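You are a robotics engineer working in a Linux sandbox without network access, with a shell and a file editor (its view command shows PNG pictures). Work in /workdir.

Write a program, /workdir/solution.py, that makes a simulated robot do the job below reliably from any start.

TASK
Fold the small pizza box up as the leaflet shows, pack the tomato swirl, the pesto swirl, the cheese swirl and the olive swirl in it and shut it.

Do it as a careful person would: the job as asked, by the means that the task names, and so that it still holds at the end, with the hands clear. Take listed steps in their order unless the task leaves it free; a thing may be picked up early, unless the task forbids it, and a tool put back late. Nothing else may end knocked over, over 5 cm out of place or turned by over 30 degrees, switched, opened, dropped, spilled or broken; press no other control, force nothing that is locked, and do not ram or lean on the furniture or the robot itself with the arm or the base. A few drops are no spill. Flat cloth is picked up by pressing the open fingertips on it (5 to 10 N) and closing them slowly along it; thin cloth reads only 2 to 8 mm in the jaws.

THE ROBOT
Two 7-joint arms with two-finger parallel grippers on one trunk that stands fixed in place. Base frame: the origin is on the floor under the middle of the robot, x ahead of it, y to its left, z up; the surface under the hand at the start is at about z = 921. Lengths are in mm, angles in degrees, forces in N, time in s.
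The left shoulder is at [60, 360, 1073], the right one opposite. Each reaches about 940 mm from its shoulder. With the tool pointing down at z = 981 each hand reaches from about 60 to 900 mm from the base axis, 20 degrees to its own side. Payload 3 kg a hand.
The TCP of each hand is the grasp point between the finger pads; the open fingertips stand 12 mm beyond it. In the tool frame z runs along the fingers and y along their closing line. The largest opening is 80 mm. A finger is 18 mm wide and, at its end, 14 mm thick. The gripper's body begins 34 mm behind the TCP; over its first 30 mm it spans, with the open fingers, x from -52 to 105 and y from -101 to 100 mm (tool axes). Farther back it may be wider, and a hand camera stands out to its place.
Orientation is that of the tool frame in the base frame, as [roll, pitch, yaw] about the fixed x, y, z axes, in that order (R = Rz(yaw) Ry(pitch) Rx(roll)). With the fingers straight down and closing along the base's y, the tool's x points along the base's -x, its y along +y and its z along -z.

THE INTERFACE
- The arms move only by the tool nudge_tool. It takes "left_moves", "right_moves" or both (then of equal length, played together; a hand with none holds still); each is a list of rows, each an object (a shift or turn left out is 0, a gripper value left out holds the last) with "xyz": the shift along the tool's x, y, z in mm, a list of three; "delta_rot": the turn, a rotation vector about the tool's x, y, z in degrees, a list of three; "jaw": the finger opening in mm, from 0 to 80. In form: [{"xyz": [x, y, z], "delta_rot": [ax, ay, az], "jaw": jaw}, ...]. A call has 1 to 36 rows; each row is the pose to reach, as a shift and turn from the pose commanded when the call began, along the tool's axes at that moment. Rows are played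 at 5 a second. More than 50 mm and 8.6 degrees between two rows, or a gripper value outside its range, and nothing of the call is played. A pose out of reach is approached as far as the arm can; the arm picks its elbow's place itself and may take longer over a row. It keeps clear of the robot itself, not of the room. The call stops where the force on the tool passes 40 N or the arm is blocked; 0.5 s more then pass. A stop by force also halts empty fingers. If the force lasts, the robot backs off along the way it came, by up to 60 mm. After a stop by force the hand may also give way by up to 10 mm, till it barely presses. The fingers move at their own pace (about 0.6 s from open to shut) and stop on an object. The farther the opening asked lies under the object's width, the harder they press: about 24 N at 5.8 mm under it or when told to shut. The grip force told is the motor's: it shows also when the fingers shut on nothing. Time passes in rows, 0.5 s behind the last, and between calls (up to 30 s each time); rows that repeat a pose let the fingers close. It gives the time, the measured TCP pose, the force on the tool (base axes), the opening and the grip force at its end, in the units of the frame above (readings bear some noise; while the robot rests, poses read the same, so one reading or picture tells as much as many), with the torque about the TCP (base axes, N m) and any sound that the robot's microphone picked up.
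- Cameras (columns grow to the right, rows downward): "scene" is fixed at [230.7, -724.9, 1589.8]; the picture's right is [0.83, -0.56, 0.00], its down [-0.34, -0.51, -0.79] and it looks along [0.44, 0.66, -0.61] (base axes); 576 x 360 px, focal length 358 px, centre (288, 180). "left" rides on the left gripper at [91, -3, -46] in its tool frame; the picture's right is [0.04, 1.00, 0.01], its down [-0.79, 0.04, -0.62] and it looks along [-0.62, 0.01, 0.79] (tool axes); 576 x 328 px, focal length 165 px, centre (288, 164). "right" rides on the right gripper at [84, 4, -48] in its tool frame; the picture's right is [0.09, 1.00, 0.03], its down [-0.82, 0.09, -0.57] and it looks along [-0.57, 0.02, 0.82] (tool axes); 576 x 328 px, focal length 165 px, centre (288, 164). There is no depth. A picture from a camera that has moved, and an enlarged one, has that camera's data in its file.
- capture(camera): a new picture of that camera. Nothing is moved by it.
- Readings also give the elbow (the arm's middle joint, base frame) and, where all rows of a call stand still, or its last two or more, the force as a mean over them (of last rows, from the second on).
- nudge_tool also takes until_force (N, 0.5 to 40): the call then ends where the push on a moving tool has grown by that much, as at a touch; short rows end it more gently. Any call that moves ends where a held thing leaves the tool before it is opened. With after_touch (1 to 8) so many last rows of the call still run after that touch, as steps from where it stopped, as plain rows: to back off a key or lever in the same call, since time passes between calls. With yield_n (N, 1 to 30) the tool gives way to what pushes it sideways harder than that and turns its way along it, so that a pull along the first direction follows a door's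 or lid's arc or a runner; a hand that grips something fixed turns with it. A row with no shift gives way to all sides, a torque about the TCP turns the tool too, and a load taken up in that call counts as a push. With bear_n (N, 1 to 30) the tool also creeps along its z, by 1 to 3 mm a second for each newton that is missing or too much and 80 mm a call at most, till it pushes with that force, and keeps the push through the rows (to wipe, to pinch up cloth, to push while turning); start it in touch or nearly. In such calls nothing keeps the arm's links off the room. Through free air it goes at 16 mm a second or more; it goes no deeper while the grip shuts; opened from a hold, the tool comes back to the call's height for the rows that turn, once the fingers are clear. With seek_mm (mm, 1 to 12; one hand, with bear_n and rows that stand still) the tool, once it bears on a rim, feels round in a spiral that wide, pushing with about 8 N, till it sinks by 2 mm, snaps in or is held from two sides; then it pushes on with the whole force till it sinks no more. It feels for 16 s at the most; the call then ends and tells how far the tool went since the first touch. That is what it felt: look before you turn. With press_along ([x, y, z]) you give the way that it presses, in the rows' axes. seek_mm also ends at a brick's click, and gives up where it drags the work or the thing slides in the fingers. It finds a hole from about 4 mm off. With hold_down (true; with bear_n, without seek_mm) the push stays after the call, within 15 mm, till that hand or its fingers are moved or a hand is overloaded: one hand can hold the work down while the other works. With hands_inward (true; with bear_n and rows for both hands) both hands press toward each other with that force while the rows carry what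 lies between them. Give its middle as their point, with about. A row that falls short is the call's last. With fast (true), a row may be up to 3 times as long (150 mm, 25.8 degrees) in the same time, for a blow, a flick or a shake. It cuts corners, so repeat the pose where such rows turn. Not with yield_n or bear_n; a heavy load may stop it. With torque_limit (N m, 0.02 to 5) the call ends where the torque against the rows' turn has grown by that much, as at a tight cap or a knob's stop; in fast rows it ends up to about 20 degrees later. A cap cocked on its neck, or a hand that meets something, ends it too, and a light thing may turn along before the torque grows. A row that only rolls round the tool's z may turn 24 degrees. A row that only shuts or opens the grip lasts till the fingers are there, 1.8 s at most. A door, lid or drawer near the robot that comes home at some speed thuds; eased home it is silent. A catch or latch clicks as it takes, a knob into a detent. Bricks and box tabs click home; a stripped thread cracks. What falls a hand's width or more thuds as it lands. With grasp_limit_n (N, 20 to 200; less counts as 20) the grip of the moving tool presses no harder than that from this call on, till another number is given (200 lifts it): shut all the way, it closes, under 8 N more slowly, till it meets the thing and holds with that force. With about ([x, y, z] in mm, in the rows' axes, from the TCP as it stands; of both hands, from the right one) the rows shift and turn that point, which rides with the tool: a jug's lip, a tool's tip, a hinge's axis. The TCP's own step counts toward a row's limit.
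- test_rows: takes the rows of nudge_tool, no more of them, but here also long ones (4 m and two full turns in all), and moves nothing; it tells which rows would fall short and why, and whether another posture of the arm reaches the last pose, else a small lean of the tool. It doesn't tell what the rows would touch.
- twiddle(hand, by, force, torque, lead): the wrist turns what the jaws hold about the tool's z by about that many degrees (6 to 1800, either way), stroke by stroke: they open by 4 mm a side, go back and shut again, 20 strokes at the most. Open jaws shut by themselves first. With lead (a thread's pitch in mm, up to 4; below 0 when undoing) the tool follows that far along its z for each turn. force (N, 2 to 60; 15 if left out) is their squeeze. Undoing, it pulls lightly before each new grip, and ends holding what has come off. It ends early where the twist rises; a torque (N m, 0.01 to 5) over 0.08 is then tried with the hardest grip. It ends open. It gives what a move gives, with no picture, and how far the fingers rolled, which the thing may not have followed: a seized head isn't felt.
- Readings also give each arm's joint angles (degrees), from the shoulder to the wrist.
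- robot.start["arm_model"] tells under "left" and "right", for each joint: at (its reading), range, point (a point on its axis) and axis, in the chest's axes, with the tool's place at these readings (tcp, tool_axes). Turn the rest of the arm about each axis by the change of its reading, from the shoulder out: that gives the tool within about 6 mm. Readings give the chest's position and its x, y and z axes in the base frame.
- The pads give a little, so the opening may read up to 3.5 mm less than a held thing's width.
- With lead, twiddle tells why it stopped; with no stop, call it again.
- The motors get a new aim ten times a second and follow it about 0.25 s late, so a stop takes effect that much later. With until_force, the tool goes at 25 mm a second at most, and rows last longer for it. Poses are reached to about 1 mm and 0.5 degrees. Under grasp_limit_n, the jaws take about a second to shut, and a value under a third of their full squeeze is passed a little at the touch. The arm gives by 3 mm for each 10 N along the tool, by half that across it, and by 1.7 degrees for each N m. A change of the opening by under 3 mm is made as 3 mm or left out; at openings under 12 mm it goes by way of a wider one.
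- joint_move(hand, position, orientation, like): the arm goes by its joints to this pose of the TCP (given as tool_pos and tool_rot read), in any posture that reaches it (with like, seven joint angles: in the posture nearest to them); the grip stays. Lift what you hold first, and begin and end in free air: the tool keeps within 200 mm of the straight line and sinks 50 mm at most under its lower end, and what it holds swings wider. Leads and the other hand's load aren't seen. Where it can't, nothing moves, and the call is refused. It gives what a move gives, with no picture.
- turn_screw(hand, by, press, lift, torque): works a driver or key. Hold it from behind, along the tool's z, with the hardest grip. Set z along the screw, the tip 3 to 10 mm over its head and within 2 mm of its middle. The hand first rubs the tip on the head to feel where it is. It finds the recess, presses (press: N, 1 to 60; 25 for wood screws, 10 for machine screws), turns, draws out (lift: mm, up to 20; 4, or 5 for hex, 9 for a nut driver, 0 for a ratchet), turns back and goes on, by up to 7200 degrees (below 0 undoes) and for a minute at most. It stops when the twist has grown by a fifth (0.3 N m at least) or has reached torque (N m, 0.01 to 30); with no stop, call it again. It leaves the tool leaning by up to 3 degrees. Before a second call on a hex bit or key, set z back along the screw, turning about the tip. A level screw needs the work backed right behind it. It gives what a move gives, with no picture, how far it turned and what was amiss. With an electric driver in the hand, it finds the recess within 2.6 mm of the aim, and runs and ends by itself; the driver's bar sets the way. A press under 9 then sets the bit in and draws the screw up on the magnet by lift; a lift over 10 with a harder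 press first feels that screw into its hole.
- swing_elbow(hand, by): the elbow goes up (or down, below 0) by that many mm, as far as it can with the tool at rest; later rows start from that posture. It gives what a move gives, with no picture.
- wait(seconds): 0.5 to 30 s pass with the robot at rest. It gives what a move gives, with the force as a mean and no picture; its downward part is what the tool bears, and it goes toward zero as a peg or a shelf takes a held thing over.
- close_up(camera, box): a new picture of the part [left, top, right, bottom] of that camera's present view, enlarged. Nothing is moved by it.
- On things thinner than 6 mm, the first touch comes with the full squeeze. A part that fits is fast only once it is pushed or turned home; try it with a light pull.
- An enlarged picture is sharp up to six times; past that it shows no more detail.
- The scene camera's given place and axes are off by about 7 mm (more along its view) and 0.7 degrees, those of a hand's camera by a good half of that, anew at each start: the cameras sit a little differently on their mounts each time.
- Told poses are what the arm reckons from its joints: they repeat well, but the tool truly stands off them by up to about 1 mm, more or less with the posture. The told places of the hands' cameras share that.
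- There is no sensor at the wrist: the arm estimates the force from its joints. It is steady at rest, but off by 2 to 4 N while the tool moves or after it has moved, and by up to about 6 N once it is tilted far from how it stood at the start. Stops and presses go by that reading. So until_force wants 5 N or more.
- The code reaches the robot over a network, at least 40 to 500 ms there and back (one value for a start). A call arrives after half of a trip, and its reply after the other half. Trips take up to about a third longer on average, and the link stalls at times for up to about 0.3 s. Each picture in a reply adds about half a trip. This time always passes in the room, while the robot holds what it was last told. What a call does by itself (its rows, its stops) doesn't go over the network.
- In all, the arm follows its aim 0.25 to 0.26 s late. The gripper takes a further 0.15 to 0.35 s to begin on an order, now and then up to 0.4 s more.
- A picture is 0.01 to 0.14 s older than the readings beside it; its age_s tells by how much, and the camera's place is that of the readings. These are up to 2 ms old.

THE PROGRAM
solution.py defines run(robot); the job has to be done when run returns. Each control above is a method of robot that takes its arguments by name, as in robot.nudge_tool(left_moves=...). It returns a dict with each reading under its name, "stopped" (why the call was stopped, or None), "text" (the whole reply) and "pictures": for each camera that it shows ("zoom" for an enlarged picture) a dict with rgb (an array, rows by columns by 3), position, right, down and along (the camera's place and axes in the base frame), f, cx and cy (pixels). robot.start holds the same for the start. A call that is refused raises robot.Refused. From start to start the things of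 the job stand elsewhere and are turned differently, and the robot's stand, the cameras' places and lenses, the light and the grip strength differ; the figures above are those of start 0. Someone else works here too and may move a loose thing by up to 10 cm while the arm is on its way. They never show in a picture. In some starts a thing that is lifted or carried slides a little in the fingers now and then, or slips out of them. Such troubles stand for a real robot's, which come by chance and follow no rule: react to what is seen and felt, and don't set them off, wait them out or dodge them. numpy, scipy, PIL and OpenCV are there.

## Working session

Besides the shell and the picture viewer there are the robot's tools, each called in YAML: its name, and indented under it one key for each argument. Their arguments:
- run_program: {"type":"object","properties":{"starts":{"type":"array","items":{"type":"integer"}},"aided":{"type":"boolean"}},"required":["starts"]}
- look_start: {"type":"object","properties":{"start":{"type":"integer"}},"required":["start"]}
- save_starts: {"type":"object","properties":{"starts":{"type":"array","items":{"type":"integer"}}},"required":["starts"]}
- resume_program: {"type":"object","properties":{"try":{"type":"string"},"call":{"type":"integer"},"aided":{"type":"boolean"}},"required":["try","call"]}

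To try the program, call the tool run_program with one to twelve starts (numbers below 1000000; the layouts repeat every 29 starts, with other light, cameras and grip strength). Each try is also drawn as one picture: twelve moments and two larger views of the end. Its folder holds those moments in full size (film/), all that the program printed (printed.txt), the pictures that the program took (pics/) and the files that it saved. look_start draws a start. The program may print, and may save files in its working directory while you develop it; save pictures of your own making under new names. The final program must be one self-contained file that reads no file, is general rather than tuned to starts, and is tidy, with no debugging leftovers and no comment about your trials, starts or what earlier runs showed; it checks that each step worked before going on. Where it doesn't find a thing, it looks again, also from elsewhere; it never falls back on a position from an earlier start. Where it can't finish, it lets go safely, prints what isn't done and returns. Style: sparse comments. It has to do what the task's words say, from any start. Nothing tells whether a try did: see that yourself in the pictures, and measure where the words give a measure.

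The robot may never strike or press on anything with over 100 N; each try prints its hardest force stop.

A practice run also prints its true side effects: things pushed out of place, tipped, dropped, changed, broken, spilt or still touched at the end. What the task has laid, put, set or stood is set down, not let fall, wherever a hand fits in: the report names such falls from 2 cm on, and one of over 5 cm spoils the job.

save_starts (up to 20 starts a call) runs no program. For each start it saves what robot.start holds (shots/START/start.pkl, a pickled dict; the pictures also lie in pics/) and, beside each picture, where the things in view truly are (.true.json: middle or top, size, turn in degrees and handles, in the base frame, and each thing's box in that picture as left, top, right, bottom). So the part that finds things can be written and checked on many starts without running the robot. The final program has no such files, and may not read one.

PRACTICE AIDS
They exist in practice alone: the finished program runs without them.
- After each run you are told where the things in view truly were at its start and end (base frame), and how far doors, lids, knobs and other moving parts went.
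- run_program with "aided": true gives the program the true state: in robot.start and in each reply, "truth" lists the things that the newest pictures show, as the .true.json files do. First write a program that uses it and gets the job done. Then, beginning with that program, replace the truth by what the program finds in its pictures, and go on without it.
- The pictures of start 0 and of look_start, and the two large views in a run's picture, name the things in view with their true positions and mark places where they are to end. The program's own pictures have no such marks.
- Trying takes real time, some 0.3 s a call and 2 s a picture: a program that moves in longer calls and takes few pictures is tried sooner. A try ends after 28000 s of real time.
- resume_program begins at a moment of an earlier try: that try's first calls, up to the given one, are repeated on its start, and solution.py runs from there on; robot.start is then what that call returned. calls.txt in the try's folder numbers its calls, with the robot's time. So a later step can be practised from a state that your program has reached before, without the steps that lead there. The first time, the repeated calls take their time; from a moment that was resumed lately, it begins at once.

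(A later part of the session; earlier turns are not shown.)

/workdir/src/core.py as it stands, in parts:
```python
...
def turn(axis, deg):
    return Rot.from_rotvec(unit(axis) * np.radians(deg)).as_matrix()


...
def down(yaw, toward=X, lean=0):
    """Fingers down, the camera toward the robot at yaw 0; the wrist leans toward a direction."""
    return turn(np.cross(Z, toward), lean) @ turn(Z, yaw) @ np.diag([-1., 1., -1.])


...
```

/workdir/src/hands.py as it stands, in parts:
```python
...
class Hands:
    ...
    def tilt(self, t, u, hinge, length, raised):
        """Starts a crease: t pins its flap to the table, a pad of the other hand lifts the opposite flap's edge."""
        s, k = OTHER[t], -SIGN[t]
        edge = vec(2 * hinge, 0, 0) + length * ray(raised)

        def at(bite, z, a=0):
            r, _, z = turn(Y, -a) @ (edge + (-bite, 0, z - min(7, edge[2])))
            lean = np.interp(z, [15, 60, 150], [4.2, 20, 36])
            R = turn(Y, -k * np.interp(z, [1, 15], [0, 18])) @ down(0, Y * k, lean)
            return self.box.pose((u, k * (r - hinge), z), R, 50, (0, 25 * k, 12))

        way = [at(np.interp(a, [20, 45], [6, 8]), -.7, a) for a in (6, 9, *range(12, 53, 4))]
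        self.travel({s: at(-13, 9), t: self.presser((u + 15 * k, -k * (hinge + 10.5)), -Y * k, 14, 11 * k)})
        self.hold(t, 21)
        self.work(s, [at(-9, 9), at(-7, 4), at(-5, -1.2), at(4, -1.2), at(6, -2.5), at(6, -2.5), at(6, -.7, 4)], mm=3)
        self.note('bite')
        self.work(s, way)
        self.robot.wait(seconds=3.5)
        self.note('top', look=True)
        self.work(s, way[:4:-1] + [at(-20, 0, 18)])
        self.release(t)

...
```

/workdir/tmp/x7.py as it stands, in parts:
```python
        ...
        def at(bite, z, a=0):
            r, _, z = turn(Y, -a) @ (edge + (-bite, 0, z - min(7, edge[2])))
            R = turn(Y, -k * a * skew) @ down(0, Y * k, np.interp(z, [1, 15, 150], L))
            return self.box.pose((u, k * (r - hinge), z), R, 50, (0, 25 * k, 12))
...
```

```bash
cd /workdir && cat src/job.py && cat dbg.sh mk.sh lg.sh
```

```text
class Job(Hands):
    """Looks, decides on the next move and checks what it did."""

    def __init__(self, robot):
        super().__init__(robot)
        self.mounts = dict.fromkeys((*SIDES, 'scene'), np.zeros(6))
        self.room = None
        self.focus = -78
        self.doubt = 8
        self.kept = []
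        self.size = vec(53, 25.5)

    def snap(self, camera):
        picture = self.robot.capture(camera=camera)['pictures'][camera]
        hand = (*self.rig.pose(camera), self.rig.last[camera + '_opening']) if camera in SIDES else None
        return picture, camera, hand

    def view(self, shot, kind=View):
        picture, camera, hand = shot
        return kind(picture, self.box.o[2], camera, hand, self.mounts[camera])

    def fit_box(self, views, place, moved=(), search=0):
        """The match, place and crease angles that best explain the views, from a guess."""
        def bodies(q):
            return [Frame(q[:3], q[3]).world(b) for b in folded(q[4:])]

        angles = list(self.angles.values())
        for span in (search, search / 5) if search else ():
            steps = np.linspace(-span, span, 15)
            place = best_place(views, folded(angles), place.o[2], place.o[0] + steps, place.o[1] + steps,
                               place.yaw + steps / 3)
        bent = {c for c, a in self.angles.items() if a > 8}
        bent |= {'back'} if bent else set()
        spread = [12, 12, self.doubt, 5] + [12 if c in moved else 2 * (c in bent) for c in CREASES]
        q, _, match = fit_outline(views, bodies, [*place.o, place.yaw, *angles], spread)
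        for i in map(CREASES.index, moved):
            trials = np.tile(q, (35, 1))
            trials[:, 4 + i] = np.arange(0, 140, 4)
            q = max(trials, key=lambda t: sum(v.agreement(bodies(t)) for v in views) - abs(t[4 + i] - angles[i]))
        if moved:
            q, _, match = fit_outline(views, bodies, q, spread, (5, 3, 2.5))
        return match.mean(), Frame(q[:3], wrap(q[3])), dict(zip(CREASES, q[4:]))

    def survey(self, moved=()):
        """Finds the box, and at first the rest of the scene, from high above the table."""
        for shift in (0, 70, -70):
            shots = []
            for left, right, yaw, lean in (((420, 230), (420, -230), 0, 25), ((550, 200), (510, -300), -30, 5)):
                self.travel({s: (vec(x, y + shift, 1250), down(a, X, lean), 80)
                             for s, (x, y), a in (('left', left, 0), ('right', right, yaw))})
                shots += [self.snap(s) for s in SIDES]
            views = [self.view(shot) for shot in shots + [self.snap('scene')]]
            if not self.room:
                edge = find_table_edge(views[:4], self.box.o[2])
                swirls = spot_swirls(views[:4], edge)
                if len(swirls) < 4 or distance(swirls, swirls.mean(0)).max() > 190:
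                    continue
                self.room = Room(edge, find_posts(views[:4], edge), swirls.mean(0))
            place = best_place(views, folded(self.angles.values()), self.box.o[2],
                               np.arange(300, 900, 25), np.arange(-500, 250, 25), np.arange(0, 360, 10))
            match, *found = max((self.fit_box(views, p, moved, 35)
                                 for p in (place, Frame(place.world((-156, 0, 0)), place.yaw + 180))),
                                key=lambda f: f[0])
            self.note('survey', match, self.room.edge.o, self.room.board, self.room.posts.n, self.room.posts.maxes)
            if match > .35:
                self.box, self.angles = found
                return
        raise Failed('the box or the swirls are not to be seen')

    def viewpoints(self):
        line = turn(Z, np.clip(wrap(2 * self.box.yaw) / 2, -45, 20)) @ Y
        middle = self.box.world((self.focus, 0, self.high + 50))
        for s in SIDES:
            p = middle + 115 * SIGN[s] * line
            middle += within_reach(s, p, 735) - p
        return {s: (middle + 88 * k * line, down(heading(-k * line), k * line, 8), 80) for s, k in SIGN.items()}

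    def look(self, *moved):
        """Measures the box anew, above all the creases named."""
        for _ in range(4):
            aimed = self.box
            self.travel(self.viewpoints())
            views = [self.view(self.snap(s)) for s in SIDES]
            found = self.fit_box(views, aimed, moved)
            for search in (35, 150):
                if found[0] < .72:
                    found = max(found, self.fit_box(views, aimed, moved, search), key=lambda f: f[0])
            self.seen(found, moved)
            if found[0] < (.4 if self.doubt else .55):
                self.survey(moved)
                continue
            _, self.box, self.angles = found
            if distance(aimed.o, self.box.o) < 60:
                return
        raise Failed('the box cannot be measured')

    def attempt(self, move, *args, expect=None):
        """Makes a move, gets the hands free if it goes wrong, and looks at what came of it."""
        try:
            move(*args)
            worked = True
        except Failed as trouble:
            print('A move failed:', trouble)
            self.note('failed', look=True)
            self.get_clear()
            worked = False
        self.angles.update(expect or {})
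        self.look(*expect or ())
        return worked

    def get_clear(self):
        g = self.rig
        g.carrying = False
        for _ in range(3):
            g.cmd = {s: g.pose(s) for s in SIDES}
            jaws = {s: max(g.last[s + '_opening'], 64) if g.last[s + '_opening'] > .8 else None for s in SIDES}
            try:
                if g.go({s: [(*g.cmd[s], jaws[s])] * 5 + [self.lifted(s)] for s in SIDES}, mm=20):
                    break
            except Failed as trouble:
                print('A move failed:', trouble)

    def feel_height(self, *sides):
        g, b, heights = self.rig, self.box, []
        for s in sides:
            spots = b.world(grid((-230, -115, 0), (0,), (CARD,)))
            p = spots[np.minimum(self.room.ease(s, spots[:, :2]), self.room.depth(spots) - 60).argmax()]
            reach = 6 + 4 * self.doubt
            self.travel({s: (p + Z * (12 + reach), down(0), 0), OTHER[s]: self.aside(OTHER[s], Frame(p, 0))})
            if g.go({s: [(p + Z * (12 - reach), down(0))]}, mm=2.5, until_force=7):
                raise Failed('the table is not where it was seen')
            heights.append(g.spot(s)[2] - CARD)
            self.let_go(s)
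        self.note('height', heights)
        b.o[2] = np.mean(heights)

    def calibrate(self):
        """Finds how the hands' cameras sit by viewing the flat blank from all round."""
        b, shots = self.box, []
        for s in SIDES:
            p = within_reach(s, b.world((-60, 0, 0)), 660)
            for i, (swing, z, lean) in enumerate(((90, 152, 0), (0, 230, 10), (-90, 152, -5), (-175, 220, 0))):
                yaw = heading(p - SHOULDER[s]) + swing * SIGN[s]
                pose = p + Z * z, down(yaw, turn(Z, yaw) @ X, lean), 80
                (self.rig.fly if i else self.travel)({s: pose, OTHER[s]: self.aside(OTHER[s], Frame(p + 50 * Y * -SIGN[s], 0))})
                shots.append(self.snap(s))
        views = [self.view(shot) for shot in shots]
        flat, part = folded(self.angles.values()), {'left': slice(3, 9), 'right': slice(9, 15)}
        q, _, match = fit_outline(views, lambda q: [Frame((*q[:2], b.o[2]), q[2]).world(body) for body in flat],
                                  [*b.o[:2], b.yaw] + [0] * 12, [10, 10, 3] + [3, 3, 5, .4, .4, .4] * 2,
                                  mounts=lambda q, view: q[part[view.side]])
        self.note('calibrated', q, match * 100)
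        if match.min() > .55:
            self.mounts.update({s: q[part[s]] for s in SIDES})
            self.doubt = 0

    def off(self, goal):
        return distance(self.box.o, goal.o) + 3 * abs(wrap(self.box.yaw - goal.yaw))

    def lay_out(self):
        """Slides the blank to where both hands can work on it."""
        self.survey()
        for _ in range(3):
            before = self.box
            self.feel_height('right')
            self.doubt = .01
            self.look()
            if self.off(before) < 40:
                break
        goal = self.room.stage('tray')
        for _ in range(14):
            if self.off(goal) > 18:
                way = self.room.route(self.box, goal)
                spots, count = self.room.stroke(way)
                self.note('stroke', goal.o, goal.yaw, spots.ravel(), way[max(count - 1, 0)], len(way))
                if count > 1:
                    self.attempt(self.slide, way[1:count], dict(zip(SIDES, spots)))
                else:
                    step = 90 * unit(goal.world((-78, 0, 0))[:2] - self.box.world((-78, 0, 0))[:2])
                    self.attempt(self.slide, [way[0] + (*step, 0)], {'right': vec(-60, 0)})
            elif self.doubt:
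                self.feel_height(*SIDES)
                self.attempt(self.calibrate)
            else:
                self.focus = -20
                return
        raise Failed('the blank would not go to its place')

    def bring(self, goal):
        for _ in range(3):
            if self.off(goal) > 18:
                self.attempt(self.carry, 'left', goal)

    def begin(self, name, move, *also):
        """Raises a flat flap far enough for a finger to get under it."""
        for _ in range(6):
            if self.angles[name] < 11:
                self.attempt(*move(), expect={name: 18, **{other: self.angles[other] + 5 for other in also}})
        if self.angles[name] < 11:
            raise Failed('the %s will not come off the table' % name)

    def begin_pair(self, part, *where):
        for s, t in OTHER.items():
            self.begin(s + part, lambda: (self.tilt, s, *where, self.angles[t + part]), t + part)

    def crease(self, name, target, limit, move):
        """Folds past the target, by as much as the card has been springing back, until the crease rests there."""
        over = 0
        for _ in range(5):
            now = self.angles[name]
            if now > target - 5 or (over == limit and now > target - 15):
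                return
            over = min(limit, max(target / np.median(self.kept or .58), over + 6 * (now > target - 20)))
            if self.attempt(*move(), now, over, expect={name: over * np.median(self.kept or .58)}):
                self.kept += [self.angles[name] / over] * int(.42 < self.angles[name] / over < .85)
        if self.angles[name] < target - 10:
            raise Failed('the %s will not stay folded' % name)

    def fold_sides(self):
        self.begin_pair(' side', 0, 86.5, 51)
        for s, k in SIGN.items():
            self.crease(s + ' side', 83, 142, lambda: (
                self.fold_over, s, self.presser((15 * k, -40 * k), -Y * k, 8), vec(-15 * k, 86.5 * k, 0), Y * k, 42))

    def fold_ears(self):
        for end, name, target, limit in ((1, ' front ear', 83, 155), (-1, ' back ear', 97, 170)):
            for s in SIDES:
                self.crease(s + name, target, limit, lambda: (self.push_ear, s, end))

    def fold_front(self):
        for _ in range(6):
            if self.angles['front'] < 28:
                self.attempt(self.lift_front, 'right', expect={'front': 47})
                continue
            self.attempt(self.roll_front, 'right', expect={
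                'front': 90, 'top': 85, 'inner': 95, 'left side': 89, 'right side': 89,
                'left front ear': 90, 'right front ear': 90})
            if self.angles['front'] > 70:
                return
        raise Failed('the tabs do not hold the front wall')

    def fold_lid(self):
        self.focus = -190
        self.bring(self.room.stage('wings'))
        self.begin_pair(' wing', -244, 82.2, 42.3)
        self.begin('flap', lambda: (self.tilt_tray, 'left'))
        self.crease('flap', 72, 150, lambda: (
            self.fold_over, 'left', self.presser((-190, 0), X, 8), vec(-315.8, 0, 0), -X, 34))
        for s, k in SIGN.items():
            self.crease(s + ' wing', 97, 172, lambda: (
                self.fold_over, s, self.presser((STAGGER * k - 244, -35 * k), -Y * k, 16),
                vec(-STAGGER * k - 244, 82.2 * k, 0), Y * k, 34))

    def fit_swirl(self, views, p):
        """(x, y, foot, width, height) of the swirl near p, and each view's match. On the card its foot is in shade."""
        u, v, _ = self.box.local((*p[:2], 0))
        if -316 < u < 90 and abs(v) < 87:
            guess, spread, shade = (*p[:2], self.box.o[2] + CARD, *self.size), (8, 8, 0, 0, 0), vec(0, 0, 6, -1, -6)
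        else:
            guess, spread, shade = (*p[:2], self.box.o[2] + 8, *self.size), (8, 8, 6, 4, 1.5), 0
        q, _, match = fit_outline(views, lambda q: [bun(*q + shade)], guess, spread)
        return q, match

    def see_swirls(self, spot):
        z, views = self.box.o[2], []
        yaw = heading(spot - SHOULDER['left'])
        for k in (1, -1):
            p = within_reach('left', vec(*spot[:2], z + 175) + turn(Z, yaw) @ vec(30, 35 * k, 0), 735)
            self.travel({'left': (p, down(yaw - 15 * k), 80), 'right': self.aside('right', self.box, Frame(p, 0))})
            views.append(self.view(self.snap('left'), PastryView))
        fits = [self.fit_swirl(views, p) for p in find_swirls(views, self.room.edge)]
        self.note('swirls', *[np.r_[q, m * 100] for q, m in fits])
        return [(q, views) for q, match in fits
                if match.mean() > .35 and 40 < q[3] < 66 and q[2] < z + 24 and distance(q, spot) < 190]

    def grasp_for(self, swirl, others):
        """The turn of the hand that leaves the fingers the most room."""
        p, width = vec(*swirl[:2], swirl[2] + 7), swirl[3]
        back = unit((SHOULDER['left'] - p) * (1, 1, 0))
        lean = np.clip((distance(p, SHOULDER['left']) - 765) / 3.6, 0, 25)
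        card = np.vstack([np.linspace(b, np.roll(b, 1, axis=0), 20).reshape(-1, 3)
                          for b in folded(self.angles.values())])
        things = np.vstack([self.box.world(card[card[:, 2] > 20])] + [bun(*q) for q in others])

        def room(yaw):
            near = np.abs((things - p) @ turn(Z, yaw))[:, :2] - (0, width / 2 + 13)
            return min(12, np.linalg.norm(np.maximum(np.abs(near) - (9, 7), 0), axis=1).min())

        turned = max(range(-85, 86, 5), key=lambda a: room(heading(-back) + a) - abs(a) * (1 + lean / 4) / 40)
        R = down(heading(-back) + turned, back, lean)
        return p - 12 * R[:, 2], R, lean

    def transfer(self, swirl, views, others, spot):
        """Takes a swirl with a light squeeze and sets it down at a spot of the tray. True if it got there in hand."""
        g, s = self.rig, 'left'
        p, R, _ = self.grasp_for(swirl, others)
        self.travel({s: (p + Z * 70, R, 80)})
        swirl, match = self.fit_swirl(views + [self.view(self.snap(s), PastryView)], swirl)
        self.note('hover', swirl, match * 100)
        if match[-1] < .4:
            return False
        p, R, lean = self.grasp_for(swirl, others)
        width, in_hand = swirl[3], (bun(*swirl) - p) @ R

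        def at(z):
            return self.box.pose((*spot, z), down(45))

        def set_down(q, Q, *_):
            g.carrying = True
            held = g.go({s: [(q + Z * 4, Q), (q, Q)]}, mm=8)
            g.carrying = False
            self.note('set', held, look=True)
            self.work(s, [(*g.cmd[s], width + 5)] * 5 + [self.lifted(s, 60)], mm=12)
            return held

        g.fly({s: (p + Z * 45, R, width + 11)})
        self.work(s, [(p, R)], mm=8)
        self.work(s, [(p, R, width - 3.4)] * 2)
        self.robot.wait(seconds=1.5)
        self.note('grip', g.last[s + '_opening'], g.last[s + '_gripper_force'])
        self.work(s, [self.lifted(s, 78)], mm=15)
        try:
            for _ in range(3):
                self.work(s, g.sweep(s, g.cmd[s], at(78), 20), mm=25)
                if self.check_load(s, in_hand):
                    return set_down(*at(CARD + 8 + width / 2 * sin(lean)))
        except Failed as trouble:
            print('A move failed:', trouble)
        self.work(s, g.sweep(s, g.cmd[s], self.lifted(s, 78, (p, R)), 20), mm=25)
        set_down(p, R)
        return False

    def check_load(self, s, in_hand):
        """Makes sure that the swirl is still held. True if the tray is still under it."""
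        shot, aimed, (p, R) = self.snap(s), self.box, self.rig.pose(s)
        slid, _, match = fit_outline([self.view(shot, PastryView)], lambda q: [p + (in_hand + q) @ R.T], (0, 0, 0),
                                     (3, 1, 3))
        self.note('load', slid, match * 100, self.rig.last[s + '_gripper_force'], self.rig.last[s + '_opening'])
        if match[0] < .55 and self.rig.last[s + '_gripper_force'] < .35:
            raise Failed('the swirl has left the fingers')
        views = [self.view(shot), self.view(self.snap(OTHER[s]))]
        views[0].hide(p + (in_hand * 1.2 - in_hand.mean(0) * .2 + slid) @ R.T)
        found = self.fit_box(views, aimed)
        if found[0] < .6:
            found = max(found, self.fit_box(views, aimed, search=150), key=lambda f: f[0])
        self.seen(found, ())
        if found[0] > .5:
            self.box = found[1]
        return self.off(aimed) < 12

    def pack(self):
        places, laid = [self.room.board], set()
        self.bring(self.room.stage('pack', self.box))
        for _ in range(12):
            swirls = []
            for place in places:
                if len(swirls) < 4:
                    for q, views in self.see_swirls(place):
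                        swirls += [(q, views)] * all(distance(q, known) > 30 for known, _ in swirls)
            if swirls and not laid:
                self.size = np.median([q[3:] for q, _ in swirls], axis=0)
            half = self.size[0] / 2
            free, loose = {(1, 1), (1, -1), (-1, 1), (-1, -1)}, []
            for q, views in swirls:
                at = self.box.local(q[:3])[:2]
                if tuple(np.sign(at)) in laid & free and half - 3 < np.abs(at).min() and np.abs(at).max() < 75 - half:
                    free.remove(tuple(np.sign(at)))
                else:
                    loose.append((q, views))
            if not free:
                return
            laid -= free
            if loose:
                q, views = min(loose, key=lambda item: distance(item[0], self.box.o))
                others = [other for other, _ in swirls if other is not q]
                corner = max(free, key=lambda c: distance(self.box.world((*c, 0)), self.room.board))
                try:
                    if self.transfer(q, views, others, vec(*corner) * max(32, half + 3)):
                        laid.add(corner)
                except Failed as trouble:
                    print('A move failed:', trouble)
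                    self.get_clear()
            else:
                self.look()
            between = (self.box.o + self.room.board) / 2
            places = [self.box.o, self.room.board, between, between - 200 * X, self.room.board + 150 * Y,
                      self.room.board - 200 * X, between + 120 * X]
        raise Failed('not all four swirls are in the box')

    def swing_lid(self):
        swing = self.angles['back'] + self.angles['lid']
        if swing < 30:
            self.lift_lid('left')
        elif swing < 168:
            self.travel({'right': self.wall_grip('right', 62, 33)})
        if swing < 168:
            self.lower_lid('left')
            self.tuck_flap('left')
        else:
            self.travel({'left': self.aside('left', self.box), 'right': self.at_flap((60, 0, 105), 10)})
        self.press_lid('right')

    def is_shut(self):
        """A shut box shows a plain block's outline; a wing or flap left outside would spoil it."""
        def bodies(q):
            angles = {**dict.fromkeys(CREASES, 90), 'back': 88, 'lid': q[3]}
            return [Frame((*q[:2], b.o[2]), q[2]).world(body) for body in folded(angles.values())]

        b, views = self.box, [self.view(self.snap(s)) for s in SIDES]
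        q, _, match = fit_outline(views, bodies, (*b.o[:2], b.yaw, 89), (10, 10, 4, 5))
        self.note('shut?', q, match * 100)
        return match.mean() > .8 and q[3] > 89

    def shut(self):
        self.look()
        for _ in range(4):
            if self.angles['back'] + self.angles['lid'] < 30:
                self.bring(self.room.stage('lid', self.box))
            self.focus, self.high = 0, 220
            self.attempt(self.swing_lid, expect={'back': 88, 'lid': 91, 'flap': 90})
            if self.is_shut():
                return
        raise Failed('the lid is not shut')


def run(robot):
    job = Job(robot)
    steps = [('laying out the blank', job.lay_out), ('the sides', job.fold_sides), ('the ears', job.fold_ears),
             ('the front wall', job.fold_front), ('the wings and flap', job.fold_lid),
             ('packing the swirls', job.pack), ('shutting the lid', job.shut)]
    for i, (_, step) in enumerate(steps):
        try:
            step()
        except (Failed, robot.Refused) as trouble:
            job.get_clear()
            print('Stopped: %s. Not done: %s.' % (trouble, ', '.join(name for name, _ in steps[i:])))
            return
    print('The box is folded, packed and shut.')
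#!/bin/bash
# dbg.sh [stop_step|-] [run_dir call step]
cd /workdir
cat src/core.py src/vision.py src/room.py src/hands.py src/job.py src/aid2.py > solution.py
if [ -n "$1" ] && [ "$1" != "-" ]; then echo "STOP = '$1'" >> solution.py; fi
if [ -n "$2" ]; then python3 - "$2" "$3" "$4" >> solution.py <<'PY'
import sys,pickle,base64,glob
S,_=pickle.load(open(glob.glob(f'runs/{sys.argv[1]}*/states.pkl')[0],'rb'))
n=int(sys.argv[2]); d=[s for s in S if s[0]<=n][-1]
print('RESUME = %r'%base64.b64encode(pickle.dumps((n,sys.argv[3],d[2]))))
print('state from',d[0],d[1],file=sys.stderr)
PY
fi
[ -n "$EXTRA" ] && cat $EXTRA >> solution.py
python3 -m py_compile solution.py
#!/bin/bash
cd /workdir; cat "$@" > solution.py; python3 -m py_compile solution.py
#!/bin/bash
# lg.sh [run-prefix] : compact log
cd /workdir; d=$(ls -d runs/${1}* | tail -1); echo $d
sed -E 's/ +/ /g; s/\[ /[/g; s/ \]/]/g; s/\. / /g; s/\.\]/]/g; s/ \(the readings are from after the stop\)//; s/; the commanded pose is now the measured one//; s/true-est/d/' $d/log.txt | grep -v "as far as the arm can: row 1$" | cut -c1-${2:-260}
```

```bash
cd /workdir && cat src/core.py && cat src/aid2.py
```

```text
import re

import numpy as np
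import cv2
from scipy.ndimage import gaussian_filter1d
from scipy.sparse import coo_matrix
from scipy.sparse.csgraph import dijkstra
from scipy.spatial import cKDTree
from scipy.spatial.transform import Rotation as Rot

SIDES = ('left', 'right')
SIGN = {'left': 1, 'right': -1}
OTHER = {'left': 'right', 'right': 'left'}
SHOULDER = {s: np.array([60., 360 * k, 1073]) for s, k in SIGN.items()}
X, Y, Z = np.eye(3)


class Failed(Exception):
    pass


def vec(*a):
    return np.array(a, float)


def unit(v):
    return np.asarray(v, float) / np.linalg.norm(v)


def norm(v):
    return float(np.linalg.norm(v))


def wrap(deg):
    return (deg + 180) % 360 - 180


def cos(deg):
    return np.cos(np.radians(deg))


def sin(deg):
    return np.sin(np.radians(deg))


def heading(v):
    return float(np.degrees(np.arctan2(v[1], v[0])))


def turn(axis, deg):
    return Rot.from_rotvec(unit(axis) * np.radians(deg)).as_matrix()


def rotvec(R):
    return np.degrees(Rot.from_matrix(R).as_rotvec())


def down(yaw, toward=X, lean=0):
    """Fingers down, the camera toward the robot at yaw 0; the wrist leans toward a direction."""
    return turn(np.cross(Z, toward), lean) @ turn(Z, yaw) @ np.diag([-1., 1., -1.])


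class Frame:
    """A place on the table. The box's frame has x toward its front wall."""

    def __init__(self, origin, yaw):
        self.o, self.yaw, self.R = np.array(origin, float), float(yaw), turn(Z, yaw)

    def world(self, p):
        return self.o + np.asarray(p, float) @ self.R.T

    def local(self, p):
        return (np.asarray(p, float) - self.o) @ self.R

    def pose(self, p, R, jaw=None, spot=(0, 0, 12)):
        """The tool pose that puts a spot of the hand at p."""
        Q = self.R @ R
        return self.world(p) - Q @ vec(*spot), Q, jaw


class Rig:
    def __init__(self, robot):
        self.robot = robot
        self.last = robot.start
        self.carrying = False
        self.cmd = {s: self.pose(s) for s in SIDES}

    def pose(self, s):
        return (vec(*self.last[s + '_tool_pos']),
                Rot.from_euler('xyz', self.last[s + '_tool_rot'], degrees=True).as_matrix())

    def spot(self, s, spot=(0, 0, 12)):
        p, R = self.pose(s)
        return p + R @ vec(*spot)

    def force(self, s):
        return vec(*self.last[s + '_force'])

    def dense(self, s, way, mm, deg):
        p, R = self.cmd[s]
        out = []
        for q, Q, *jaw in way:
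            rv = rotvec(R.T @ Q)
            n = int(np.ceil(max(1, norm(q - p) / mm - 1e-6, norm(rv) / deg - 1e-6)))
            for i in range(1, n + 1):
                out.append((p + (q - p) * i / n, R @ Rot.from_rotvec(rv * i / n, degrees=True).as_matrix(),
                            jaw[0] if jaw else None))
            p, R = q, Q
        return out

    def go(self, ways, mm=45, deg=8, tries=1, **options):
        """Plays waypoints (position, rotation, jaw) for one or both hands. False if a force ended all tries."""
        ways = {s: self.dense(s, w, mm, deg) for s, w in ways.items()}
        n = max(len(w) for w in ways.values())
        for w in ways.values():
            w += [w[-1]] * (n - len(w))
        i = 0
        while i < n:
            m = min(36, n - i)
            for s, w in ways.items():
                m = next((k for k in range(m) if norm(rotvec(self.cmd[s][1].T @ w[i + k][1])) > 160), m)
            moves = {}
            for s, w in ways.items():
                p, R = self.cmd[s]
                moves[s + '_moves'] = [
                    dict(xyz=(R.T @ (q - p)).tolist(), delta_rot=rotvec(R.T @ Q).tolist(),
                         **({} if jaw is None else {'jaw': float(np.clip(jaw, 0, 80))})) for q, Q, jaw in w[i:i + m]]
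            self.last = self.robot.nudge_tool(**moves, **options)
            if self.last['stopped']:
                self.cmd = {s: self.pose(s) for s in SIDES}
                row = re.search(r'row (\d+)', self.last['stopped'])
                i += min(int(row[1]) if row else m, m) - 1
                if self.carrying or 'left the tool' not in self.last['stopped']:
                    tries, mm, deg = tries - 1, min(mm, 6), min(deg, 4)
                return tries > 0 and self.go({s: w[i:] for s, w in ways.items()}, mm, deg, tries, **options)
            i += m
            for s, w in ways.items():
                self.cmd[s] = w[i - 1][:2]
                if 'bear_n' in options:
                    self.cmd[s] = self.pose(s)
                elif norm(self.pose(s)[0] - self.cmd[s][0]) > 16:
                    self.cmd[s] = self.pose(s)
                    raise Failed('the %s hand fell short of its pose' % s)
        return True

    def settle(self, *sides):
        """In free air the commanded pose is the measured one."""
        for s in sides:
            p, R = self.pose(s)
            if norm(p - self.cmd[s][0]) > 1.6:
                self.cmd[s] = (p, R)

    def wound(self, s, p, R):
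        """Yaw (in the wrist's range) and lean of a pose."""
        axis = np.cross(Z, -R[:, 2])
        lean = np.zeros(3) if norm(axis) < 1e-9 else unit(axis) * np.degrees(np.arccos(np.clip(-R[2, 2], -1, 1)))
        yaw = heading((Rot.from_rotvec(-lean, degrees=True).as_matrix() @ R)[:, 1]) - 90
        middle = heading(p - SHOULDER[s]) - 45 * SIGN[s]
        return middle + wrap(yaw - middle), lean

    def sweep(self, s, a, b, n):
        (ya, la), (yb, lb) = self.wound(s, *a[:2]), self.wound(s, *b[:2])
        return [(a[0] + (b[0] - a[0]) * t,
                 Rot.from_rotvec(la + (lb - la) * t, degrees=True).as_matrix() @ down(ya + (yb - ya) * t),
                 b[2] if len(b) > 2 else None) for t in np.arange(1, n + 1) / n]

    def steps(self, s, a, b):
        (ya, la), (yb, lb) = self.wound(s, *a[:2]), self.wound(s, *b[:2])
        return int(np.ceil(max(1, norm(b[0] - a[0]) / 45, np.hypot(yb - ya, norm(lb - la)) / 7.5)))

    def fly(self, *legs):
        """Free-air legs, each {side: pose}; the hands keep in step and the elbows end up high."""
        sides = [s for s in SIDES if any(s in leg for leg in legs)]
        at = {s: self.cmd[s] for s in sides}
        ways = {s: [] for s in sides}
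        for leg in legs:
            to = {s: leg.get(s, at[s]) for s in sides}
            n = max(self.steps(s, at[s], to[s]) for s in sides)
            for s in sides:
                ways[s] += self.sweep(s, at[s], to[s], n)
            at = to
        if not self.go(ways, mm=50, deg=8.5):
            raise Failed('a hand was stopped on its way')
        for s in sides:
            across = unit(np.cross(Z, self.cmd[s][0] - SHOULDER[s]))
            if abs((self.last[s + '_elbow'] - SHOULDER[s]) @ across) > 90:
                self.last = self.robot.swing_elbow(hand=s, by=250)
        self.settle(*sides)

import pickle, time, base64, traceback
np.set_printoptions(precision=1, suppress=True, linewidth=250)
PIV = {'back wall': (0, 91.6), 'front wall': (0, -91.6), 'left side': (-86.5, 0), 'right side': (86.5, 0)}
TN = {'front': 'front wall', 'top': 'wall top', 'inner': 'inner wall', 'back': 'back wall', 'lid': 'lid', 'flap': 'lid flap'}
for _s in SIDES:
    TN.update({_s + ' side': OTHER[_s] + ' side', _s + ' front ear': OTHER[_s] + ' front ear', _s + ' back ear': OTHER[_s] + ' back ear', _s + ' wing': OTHER[_s] + ' lid wing'})
AB = {c: (''.join(w[0] for w in c.split()) if ' ' in c else c) for c in CREASES}
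LOGF = open('log.txt', 'w')
RESUME = None
def things(r):
    t = r.get('truth') or []
    if isinstance(t, dict): t = t.get('things', t)
    return {x['name'].replace('small pizza box ', ''): x for x in t}
class Proxy:
    def __init__(s, robot):
        s.r, s.n, s.start, s.Refused, s.T, s.fresh, s.t, s.shots = robot, 0, robot.start, robot.Refused, things(robot.start), {}, robot.start['time_s'], []
        s.last = robot.start
    def __getattr__(s, name):
        f = getattr(s.r, name)
        def call(**k):
            try: r = f(**k)
            except s.Refused as e:
                print(s.n, 'REFUSED', e, file=LOGF, flush=True); raise
            s.n += 1; s.t = r.get('time_s', s.t)
            if name in ('capture', 'close_up'):
                s.T.update(things(r)); s.fresh.update(things(r))
                s.shots.append((s.n, k['camera'], {x: s.last[x] for x in s.last if 'tool' in x or 'opening' in x}, things(r)))
            else:
                s.fresh = {}; prev = s.last; s.last = r
                extra = [l for l in r['text'].split('\n') if l.strip() and not l.startswith(('left_', 'right_', 'chest', 'time_s', 'stopped', 'stops so far')) and 'joints allow' not in l]
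                if name == 'swing_elbow': print(s.n, '   elbow', k['hand'], np.array(prev[k['hand'] + '_joint angles']).round(), np.array(r[k['hand'] + '_joint angles']).round(), r[k['hand'] + '_elbow'], file=LOGF, flush=True)
                if r['stopped'] or extra: print(s.n, '   !', r['stopped'], *extra, file=LOGF, flush=True)
            return r
        return call
def _log(self, *a): print(self.robot.n, '%.0f' % self.robot.t, *a, file=LOGF, flush=True)
def _tframe(T):
    if 'small pizza box' not in T: return None
    b = T['small pizza box']; A = [(0, 0)]; B = [b['centre'][:2]]
    for n, p in PIV.items():
        if n in T: A.append(p); B.append(T[n]['pivot'][:2])
    A = np.array(A, float); B = np.array(B, float); a = A - A.mean(0); c = B - B.mean(0)
    yaw = np.degrees(np.arctan2((a[:, 0] * c[:, 1] - a[:, 1] * c[:, 0]).sum(), (a * c).sum())) if len(A) > 3 else b['yaw']
    return Frame(np.append(B.mean(0) - turn(Z, yaw)[:2, :2] @ A.mean(0), b['foot_top_z'][0]), wrap(yaw - 90))
def _state(self, box=None):
    T = self.robot.fresh; f = _tframe(T); box = box or self.box
    return ('true-est %s %.1f%s' % (box.local(f.o), wrap(f.yaw - box.yaw), ' tilt %s' % T['small pizza box']['tilt'] if T['small pizza box'].get('tilt') else '') if f else '')
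def _note(self, tag, *a, look=False):
    g = self.rig; more = []
    if look and LOOKS:
        self.robot.capture(camera='scene'); T = self.robot.fresh
        more = ['|', _state(self)] + ['%s %.0f' % (AB[c], T[TN[c]]['now']) for c in CREASES if TN[c] in T and abs(T[TN[c]]['now']) > 1.5]
        if tag in ('seat', 'shut', 'home') and all(TN[c] in T for c in ('front', 'top', 'inner')):
            f, t, i = [T[TN[c]]['now'] for c in ('front', 'top', 'inner')]
            more = more[:5] + ['tab %.2f %.2f' % (91.5 + 51 * cos(f) + 7.1 * cos(f + t) + 51.4 * cos(f + t + i), 1.6 + 51 * sin(f) + 7.1 * sin(f + t) + 51.4 * sin(f + t + i))]
    _log(self, '  ', tag, *[np.round(np.array(x, float), 1) for x in a], *[f"| {s[0]} {self.box.local(g.spot(s))} F {(g.force(s) @ self.box.R).round()} j{g.last[s + '_opening']}" for s in SIDES if self.box.local(g.spot(s))[2] < 110], *more)
def _seen(self, found, moved):
    m, f, A = found; T = self.robot.fresh
    _log(self, ' SEEN %.2f' % m, f.o, '%.1f' % f.yaw, _state(self, f),
         *['%s%s %.0f%s' % ('*' * (c in moved), AB[c], A[c], '/%.0f' % T[TN[c]]['now'] if TN[c] in T else '') for c in CREASES
           if c in moved or (abs(A[c] - T[TN[c]]['now']) > 4 if TN[c] in T else not T and A[c] > 8)])
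Hands.note = _note; Job.seen = _seen
STATES = []
def _save(self, tag):
    STATES.append((self.robot.n, tag, dict(box=(self.box.o, self.box.yaw), angles=dict(self.angles), mounts=dict(self.mounts),
        room=self.room and ((self.room.edge.o, self.room.edge.yaw), self.room.posts.data[:-1], self.room.board), focus=self.focus, high=self.high, size=self.size, doubt=self.doubt, kept=list(self.kept))))
    pickle.dump((STATES, self.robot.shots), open('states.pkl', 'wb'))
_attempt = Job.attempt
def _att(self, move, *args, **k):
    _save(self, move.__name__)
    _log(self, '>>', move.__name__, *[a if isinstance(a, str) else '%.0f' % a for a in args if np.isscalar(a)], *list(k.get('expect') or ())[:1])
    return _attempt(self, move, *args, **k)
Job.attempt = _att
_init = Job.__init__
def _ini(self, robot):
    _init(self, Proxy(robot)); Job.me = self
    if RESUME:
        n, step, d = pickle.loads(base64.b64decode(RESUME)); self.robot.n = n
        d['box'] = Frame(*d['box']); r = d['room']; d['room'] = r and Room(Frame(*r[0]), r[1], r[2]); self.__dict__.update(d)
        for name in STEPS[:STEPS.index(step)]: setattr(self, name, lambda: None)
Job.__init__ = _ini
STEPS = ['lay_out', 'fold_sides', 'fold_ears', 'fold_front', 'fold_lid', 'pack', 'shut']
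STOP = None; LOOKS = True
def _wrap(name):
    f = getattr(Job, name)
    def step(self):
        if STOP and STEPS.index(name) > STEPS.index(STOP): return
        _save(self, name); _log(self, '====', name); print(name, self.robot.n, '%.0f' % self.robot.t, end='; ')
        try: f(self)
        except Failed as e: _log(self, 'FAILED', e); raise
        except Exception: _log(self, traceback.format_exc()); raise
        finally: _save(self, 'end ' + name)
    setattr(Job, name, step)
for _n in STEPS: _wrap(_n)
_print = print
def print(*a, **k):
    _print(*a, **k)
    if 'file' not in k and 'end' not in k: _print('   PRINT', *a, file=LOGF, flush=True)
def zoom(self, p, cam='scene', mm=260):
    c = self.robot.capture(camera=cam)['pictures'][cam] if cam != 'scene' or not hasattr(self, '_sc') else self._sc
    if cam == 'scene': self._sc = c
    q = self.box.world(p) - c['position']; z = q @ c['along']; w = min(570, mm * c['f'] / z); H = 2 * c['cy']; h = w * H / 576
    u = np.clip([c['cx'] + c['f'] * (q @ c['right']) / z, c['cy'] + c['f'] * (q @ c['down']) / z], [w / 2, h / 2], [576 - w / 2, H - h / 2])
    self.robot.close_up(camera=cam, box=[int(u[0] - w / 2), int(u[1] - h / 2), int(u[0] + w / 2), int(u[1] + h / 2)])
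```

```bash
cd /workdir && python3 - <<'E'
s=open('src/hands.py').read()
s=s.replace("""            lean = np.interp(z, [15, 60, 150], [4.2, 20, 36])
            R = turn(Y, -k * np.interp(z, [1, 15], [0, 18])) @ down(0, Y * k, lean)
""","""            R = turn(Y, -k * a / 3) @ down(0, Y * k, np.interp(z, [1, 15, 150], [4.2, 12, 36]))
""")
s=s.replace("way = [at(np.interp(a, [20, 45], [6, 8]), -.7, a) for a in (6, 9, *range(12, 53, 4))]","way = [at(8, -.7, a) for a in (6, 9, *range(12, 53, 4))]")
s=s.replace("[at(-9, 9), at(-7, 4), at(-5, -1.2), at(4, -1.2), at(6, -2.5), at(6, -2.5), at(6, -.7, 4)]","[at(-9, 9), at(-7, 4), at(-5, -.7), at(7, -.7), at(7, -.7), at(8, -.7, 4)]")
open('src/hands.py','w').write(s)
E
grep -n "def tilt(" -A 20 src/hands.py; cat tmp/x7.py; ./dbg.sh fold_sides 087_start2912 94 fold_sides; ls runs | tail -5
```

```text
119:    def tilt(self, t, u, hinge, length, raised):
120-        """Starts a crease: t pins its flap to the table, a pad of the other hand lifts the opposite flap's edge."""
121-        s, k = OTHER[t], -SIGN[t]
122-        edge = vec(2 * hinge, 0, 0) + length * ray(raised)
123-
124-        def at(bite, z, a=0):
125-            r, _, z = turn(Y, -a) @ (edge + (-bite, 0, z - min(7, edge[2])))
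126-            R = turn(Y, -k * a / 3) @ down(0, Y * k, np.interp(z, [1, 15, 150], [4.2, 12, 36]))
127-            return self.box.pose((u, k * (r - hinge), z), R, 50, (0, 25 * k, 12))
128-
129-        way = [at(8, -.7, a) for a in (6, 9, *range(12, 53, 4))]
130-        self.travel({s: at(-13, 9), t: self.presser((u + 15 * k, -k * (hinge + 10.5)), -Y * k, 14, 11 * k)})
131-        self.hold(t, 21)
132-        self.work(s, [at(-9, 9), at(-7, 4), at(-5, -.7), at(7, -.7), at(7, -.7), at(8, -.7, 4)], mm=3)
133-        self.note('bite')
134-        self.work(s, way)
135-        self.robot.wait(seconds=3.5)
136-        self.note('top', look=True)
137-        self.work(s, way[:4:-1] + [at(-20, 0, 18)])
138-        self.release(t)
139-

def run(robot):
    self = Job(robot); g = self.rig; t = 'left'; u, hinge, length, raised = 0, 86.5, 51, 0
    s, k = OTHER[t], -SIGN[t]
    edge = vec(2 * hinge, 0, 0) + length * ray(raised)
    for name, B, L, skew in (('A', 6, (4.2, 12, 36), 0), ('C', 6, (4.2, 4.2, 4.2), 1 / 3), ('D', 6, (4.2, 30, 50), 0), ('F', 8, (4.2, 12, 36), 1 / 3), ('B', 6, (4.2, 4.2, 4.2), 0), ('E', 8, (4.2, 12, 36), 0), ('cur', 6, (4.2, 12, 36), 1 / 3)):
        def at(bite, z, a=0):
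            r, _, z = turn(Y, -a) @ (edge + (-bite, 0, z - min(7, edge[2])))
            R = turn(Y, -k * a * skew) @ down(0, Y * k, np.interp(z, [1, 15, 150], L))
            return self.box.pose((u, k * (r - hinge), z), R, 50, (0, 25 * k, 12))
        self.travel({s: at(-13, 9), t: self.presser((u + 15 * k, -k * (hinge + 10.5)), -Y * k, 14, 11 * k)})
        self.hold(t, 21); out = []
        def rec(): out.append('%.0f/%.1f' % ((g.force(s) @ self.box.R)[1], g.last[s + '_opening'] - 50))
        try:
            self.work(s, [at(-9, 9), at(-7, 4), at(-5, -.7), at(B, -.7), at(B, -.7), at(B, -.7, 4)], mm=3); rec()
            for A in ((6, 9, 12), (15,), (18,), (21,), (24,)): self.work(s, [at(B, -.7, a) for a in A]); rec()
            self.note(name + ' ' + ' '.join(out), look=True)
            self.work(s, [at(B, -.7, a) for a in (20, 15, 9, 6, 3, 1)] + [at(-10, 0, 1)], mm=12)
            self.release(t)
        except Failed: self.note(name + ' FAILED ' + ' '.join(out)); self.get_clear()
        self.robot.capture(camera='scene'); f = _tframe(self.robot.fresh); self.box = Frame((*f.o[:2], self.box.o[2]), f.yaw)
087_start2912
088_start2912
089_start2912
090_start2912
091_start2912state from 94 tilt
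```

resume_program:
  try: "087_start2912"
  call: 94
  aided: true

```text
start 2912: the program ran to its end; ended at 340 s after 53 calls; force stops 0; side effects: none; picture: runs/092_start2912/film.png
truly, at the start (base frame, mm): small pizza box middle [530.0, -40.0, 927.0], turned -134.0 degrees; tomato swirl middle [616.0, 384.0, 949.0], turned 42.0 degrees; small pizza box inside top [531.0, -42.0, 929.0], turned -134.0 degrees; pesto swirl middle [526.0, 292.0, 949.0], turned -134.0 degrees; cheese swirl middle [594.0, 267.0, 949.0], turned -136.0 degrees; olive swirl middle [532.0, 393.0, 949.0], turned -38.0 degrees; small pizza box left side middle [607.0, 41.0, 927.0], turned to 0.0 degrees (shut 90.0, open 0.0); small pizza box back wall middle [615.0, -121.0, 927.0], turned to -0.0 degrees (shut 90.0, open 0.0); small pizza box right side middle [453.0, -122.0, 927.0], turned to 0.0 degrees (shut 90.0, open 0.0); small pizza box front wall middle [445.0, 40.0, 927.0], turned to -0.0 degrees (shut 90.0, open 0.0); small pizza box left back ear middle [692.0, -40.0, 927.0], turned to 0.0 degrees (shut 90.0, open 0.0); small pizza box wall top middle [424.0, 60.0, 927.0], turned to -0.0 degrees (shut 90.0, open 0.0); small pizza box right back ear middle [537.0, -202.0, 927.0], turned to 0.0 degrees (shut 90.0, open 0.0); small pizza box left front ear middle [522.0, 122.0, 927.0], turned to -0.0 degrees (shut 90.0, open 0.0); small pizza box right front ear middle [367.0, -41.0, 927.0], turned to -0.0 degrees (shut 90.0, open 0.0); small pizza box inner wall middle [403.0, 80.0, 927.0], turned to -0.0 degrees (shut 90.0, open 0.0)
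truly, at the end (base frame, mm): small pizza box middle [494.0, -14.0, 927.0], turned 54.0 degrees; tomato swirl middle [616.0, 384.0, 949.0], turned 42.0 degrees; small pizza box inside top [492.0, -13.0, 929.0], turned 54.0 degrees; pesto swirl middle [526.0, 292.0, 949.0], turned -134.0 degrees; cheese swirl middle [594.0, 267.0, 949.0], turned -136.0 degrees; olive swirl middle [532.0, 393.0, 949.0], turned -38.0 degrees; small pizza box right side middle [548.0, 59.0, 953.0], turned to 80.6 degrees (shut 90.0, open 0.0); small pizza box left side middle [440.0, -87.0, 953.0], turned to 80.5 degrees (shut 90.0, open 0.0); small pizza box right back ear middle [454.0, 129.0, 952.0], turned to -1.4 degrees (shut 90.0, open 0.0); small pizza box left back ear middle [346.0, -18.0, 952.0], turned to -1.4 degrees (shut 90.0, open 0.0); small pizza box right front ear middle [642.0, -10.0, 952.0], turned to -0.7 degrees (shut 90.0, open 0.0); small pizza box left front ear middle [534.0, -157.0, 952.0], turned to -0.7 degrees (shut 90.0, open 0.0); small pizza box back wall middle [399.0, 56.0, 928.0], turned to 1.6 degrees (shut 90.0, open 0.0); small pizza box front wall middle [588.0, -83.0, 927.0], turned to 0.1 degrees (shut 90.0, open 0.0); small pizza box wall top middle [611.0, -101.0, 927.0], turned to -0.0 degrees (shut 90.0, open 0.0); small pizza box right lid wing middle [367.0, 206.0, 930.0], turned to 1.4 degrees (shut 90.0, open 0.0)
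truly, parts that move: small pizza box left side turns from 90 (shut) to 0 (open) degrees: 0 at the start, 0 to 138 on the way, 80.5 at the end; small pizza box back wall turns from 90 (shut) to 0 (open) degrees: -0 at the start, -0 to 18 on the way, 1.6 at the end; small pizza box right side turns from 90 (shut) to 0 (open) degrees: 0 at the start, 0 to 138.3 on the way, 80.6 at the end; small pizza box front wall turns from 90 (shut) to 0 (open) degrees: -0 at the start, -0 to 2.7 on the way, 0.1 at the end; small pizza box left back ear turns from 90 (shut) to 0 (open) degrees: 0 at the start, -7 to 0.1 on the way, -1.4 at the end; small pizza box wall top turns from 90 (shut) to 0 (open) degrees: -0 at the start, -0 to -0 on the way, -0 at the end; small pizza box right back ear turns from 90 (shut) to 0 (open) degrees: 0 at the start, -7.7 to 0.6 on the way, -1.4 at the end; small pizza box left front ear turns from 90 (shut) to 0 (open) degrees: -0 at the start, -7 to 0.2 on the way, -0.7 at the end
fold_sides 94 214; The box is folded, packed and shut.
```

```bash
cd /workdir && ./lg.sh 092 200; ./dbg.sh -
```

```text
runs/092_start2912
94 214 ==== fold_sides
94 214 >> tilt left 0 86 51 0 left side
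96 elbow right [-10 -26 44 149 30 46 46] [20 -20 13 150 12 41 59] [24.8, -353.1, 1397.9]
100 231 bite | l [-14.1 99.7 5.8] F [-5 2 17] j0.0 | r [0.1 -108.6 18.2] F [1 -12 -1] j51.5
103 239 top | l [-13.7 100.8 5.7] F [-3 4 16] j0.0 | d [1.7 28.7 -0.2] 0.4 tilt 45 front 2 back 16 ls 44 lw 5 rs 26
110 251 SEEN 0.94 [490.6 -12.6 926.2] -35.0 d [0.1 0.3 -0.2] -0.0 *ls 15/17 *rs 9/11
110 251 >> tilt right 0 86 51 15 right side
115 267 bite | l [-0.5 103.6 26.2] F [1 -1 -3] j50.0 | r [15.4 -97.1 5] F [-5 -6 18] j0.0
118 275 top | r [16 -96.2 5.3] F [-3 -2 17] j0.0 | d [1.4 -26.1 0.8] -0.5 tilt 48 back 18 ls 32 rs 47
125 288 SEEN 0.88 [493.3 -14.2 926.2] -36.5 d [-0.2 -0.3 -0.2] 0.1 *ls 21/23 *rs 18/19
125 288 >> fold_over left 42 21 142 left side
131 308 over 142.0 | l [-14.5 65.1 29.3] F [-3 7 5] j0.0 | r [14.9 -39.7 3.8] F [-2 -6 17] j0.0
136 314 SEEN 0.91 [492.7 -14.1 926.2] -36.5 d [0.4 -0.1 -0.2] 0.1 *ls 80/81
136 314 >> fold_over right 42 18 142 right side
142 333 over 142.0 | l [-13.5 40.6 4.4] F [-3 1 17] j0.0 | r [15.3 -63.6 28.1] F [1 -8 3] j0.0
147 339 SEEN 0.93 [493.1 -13.6 926.2] -36.4 d [0.5 0.4 -0.2] -0.1 *rs 82/80
 PRINT The box is folded, packed and shut.
```

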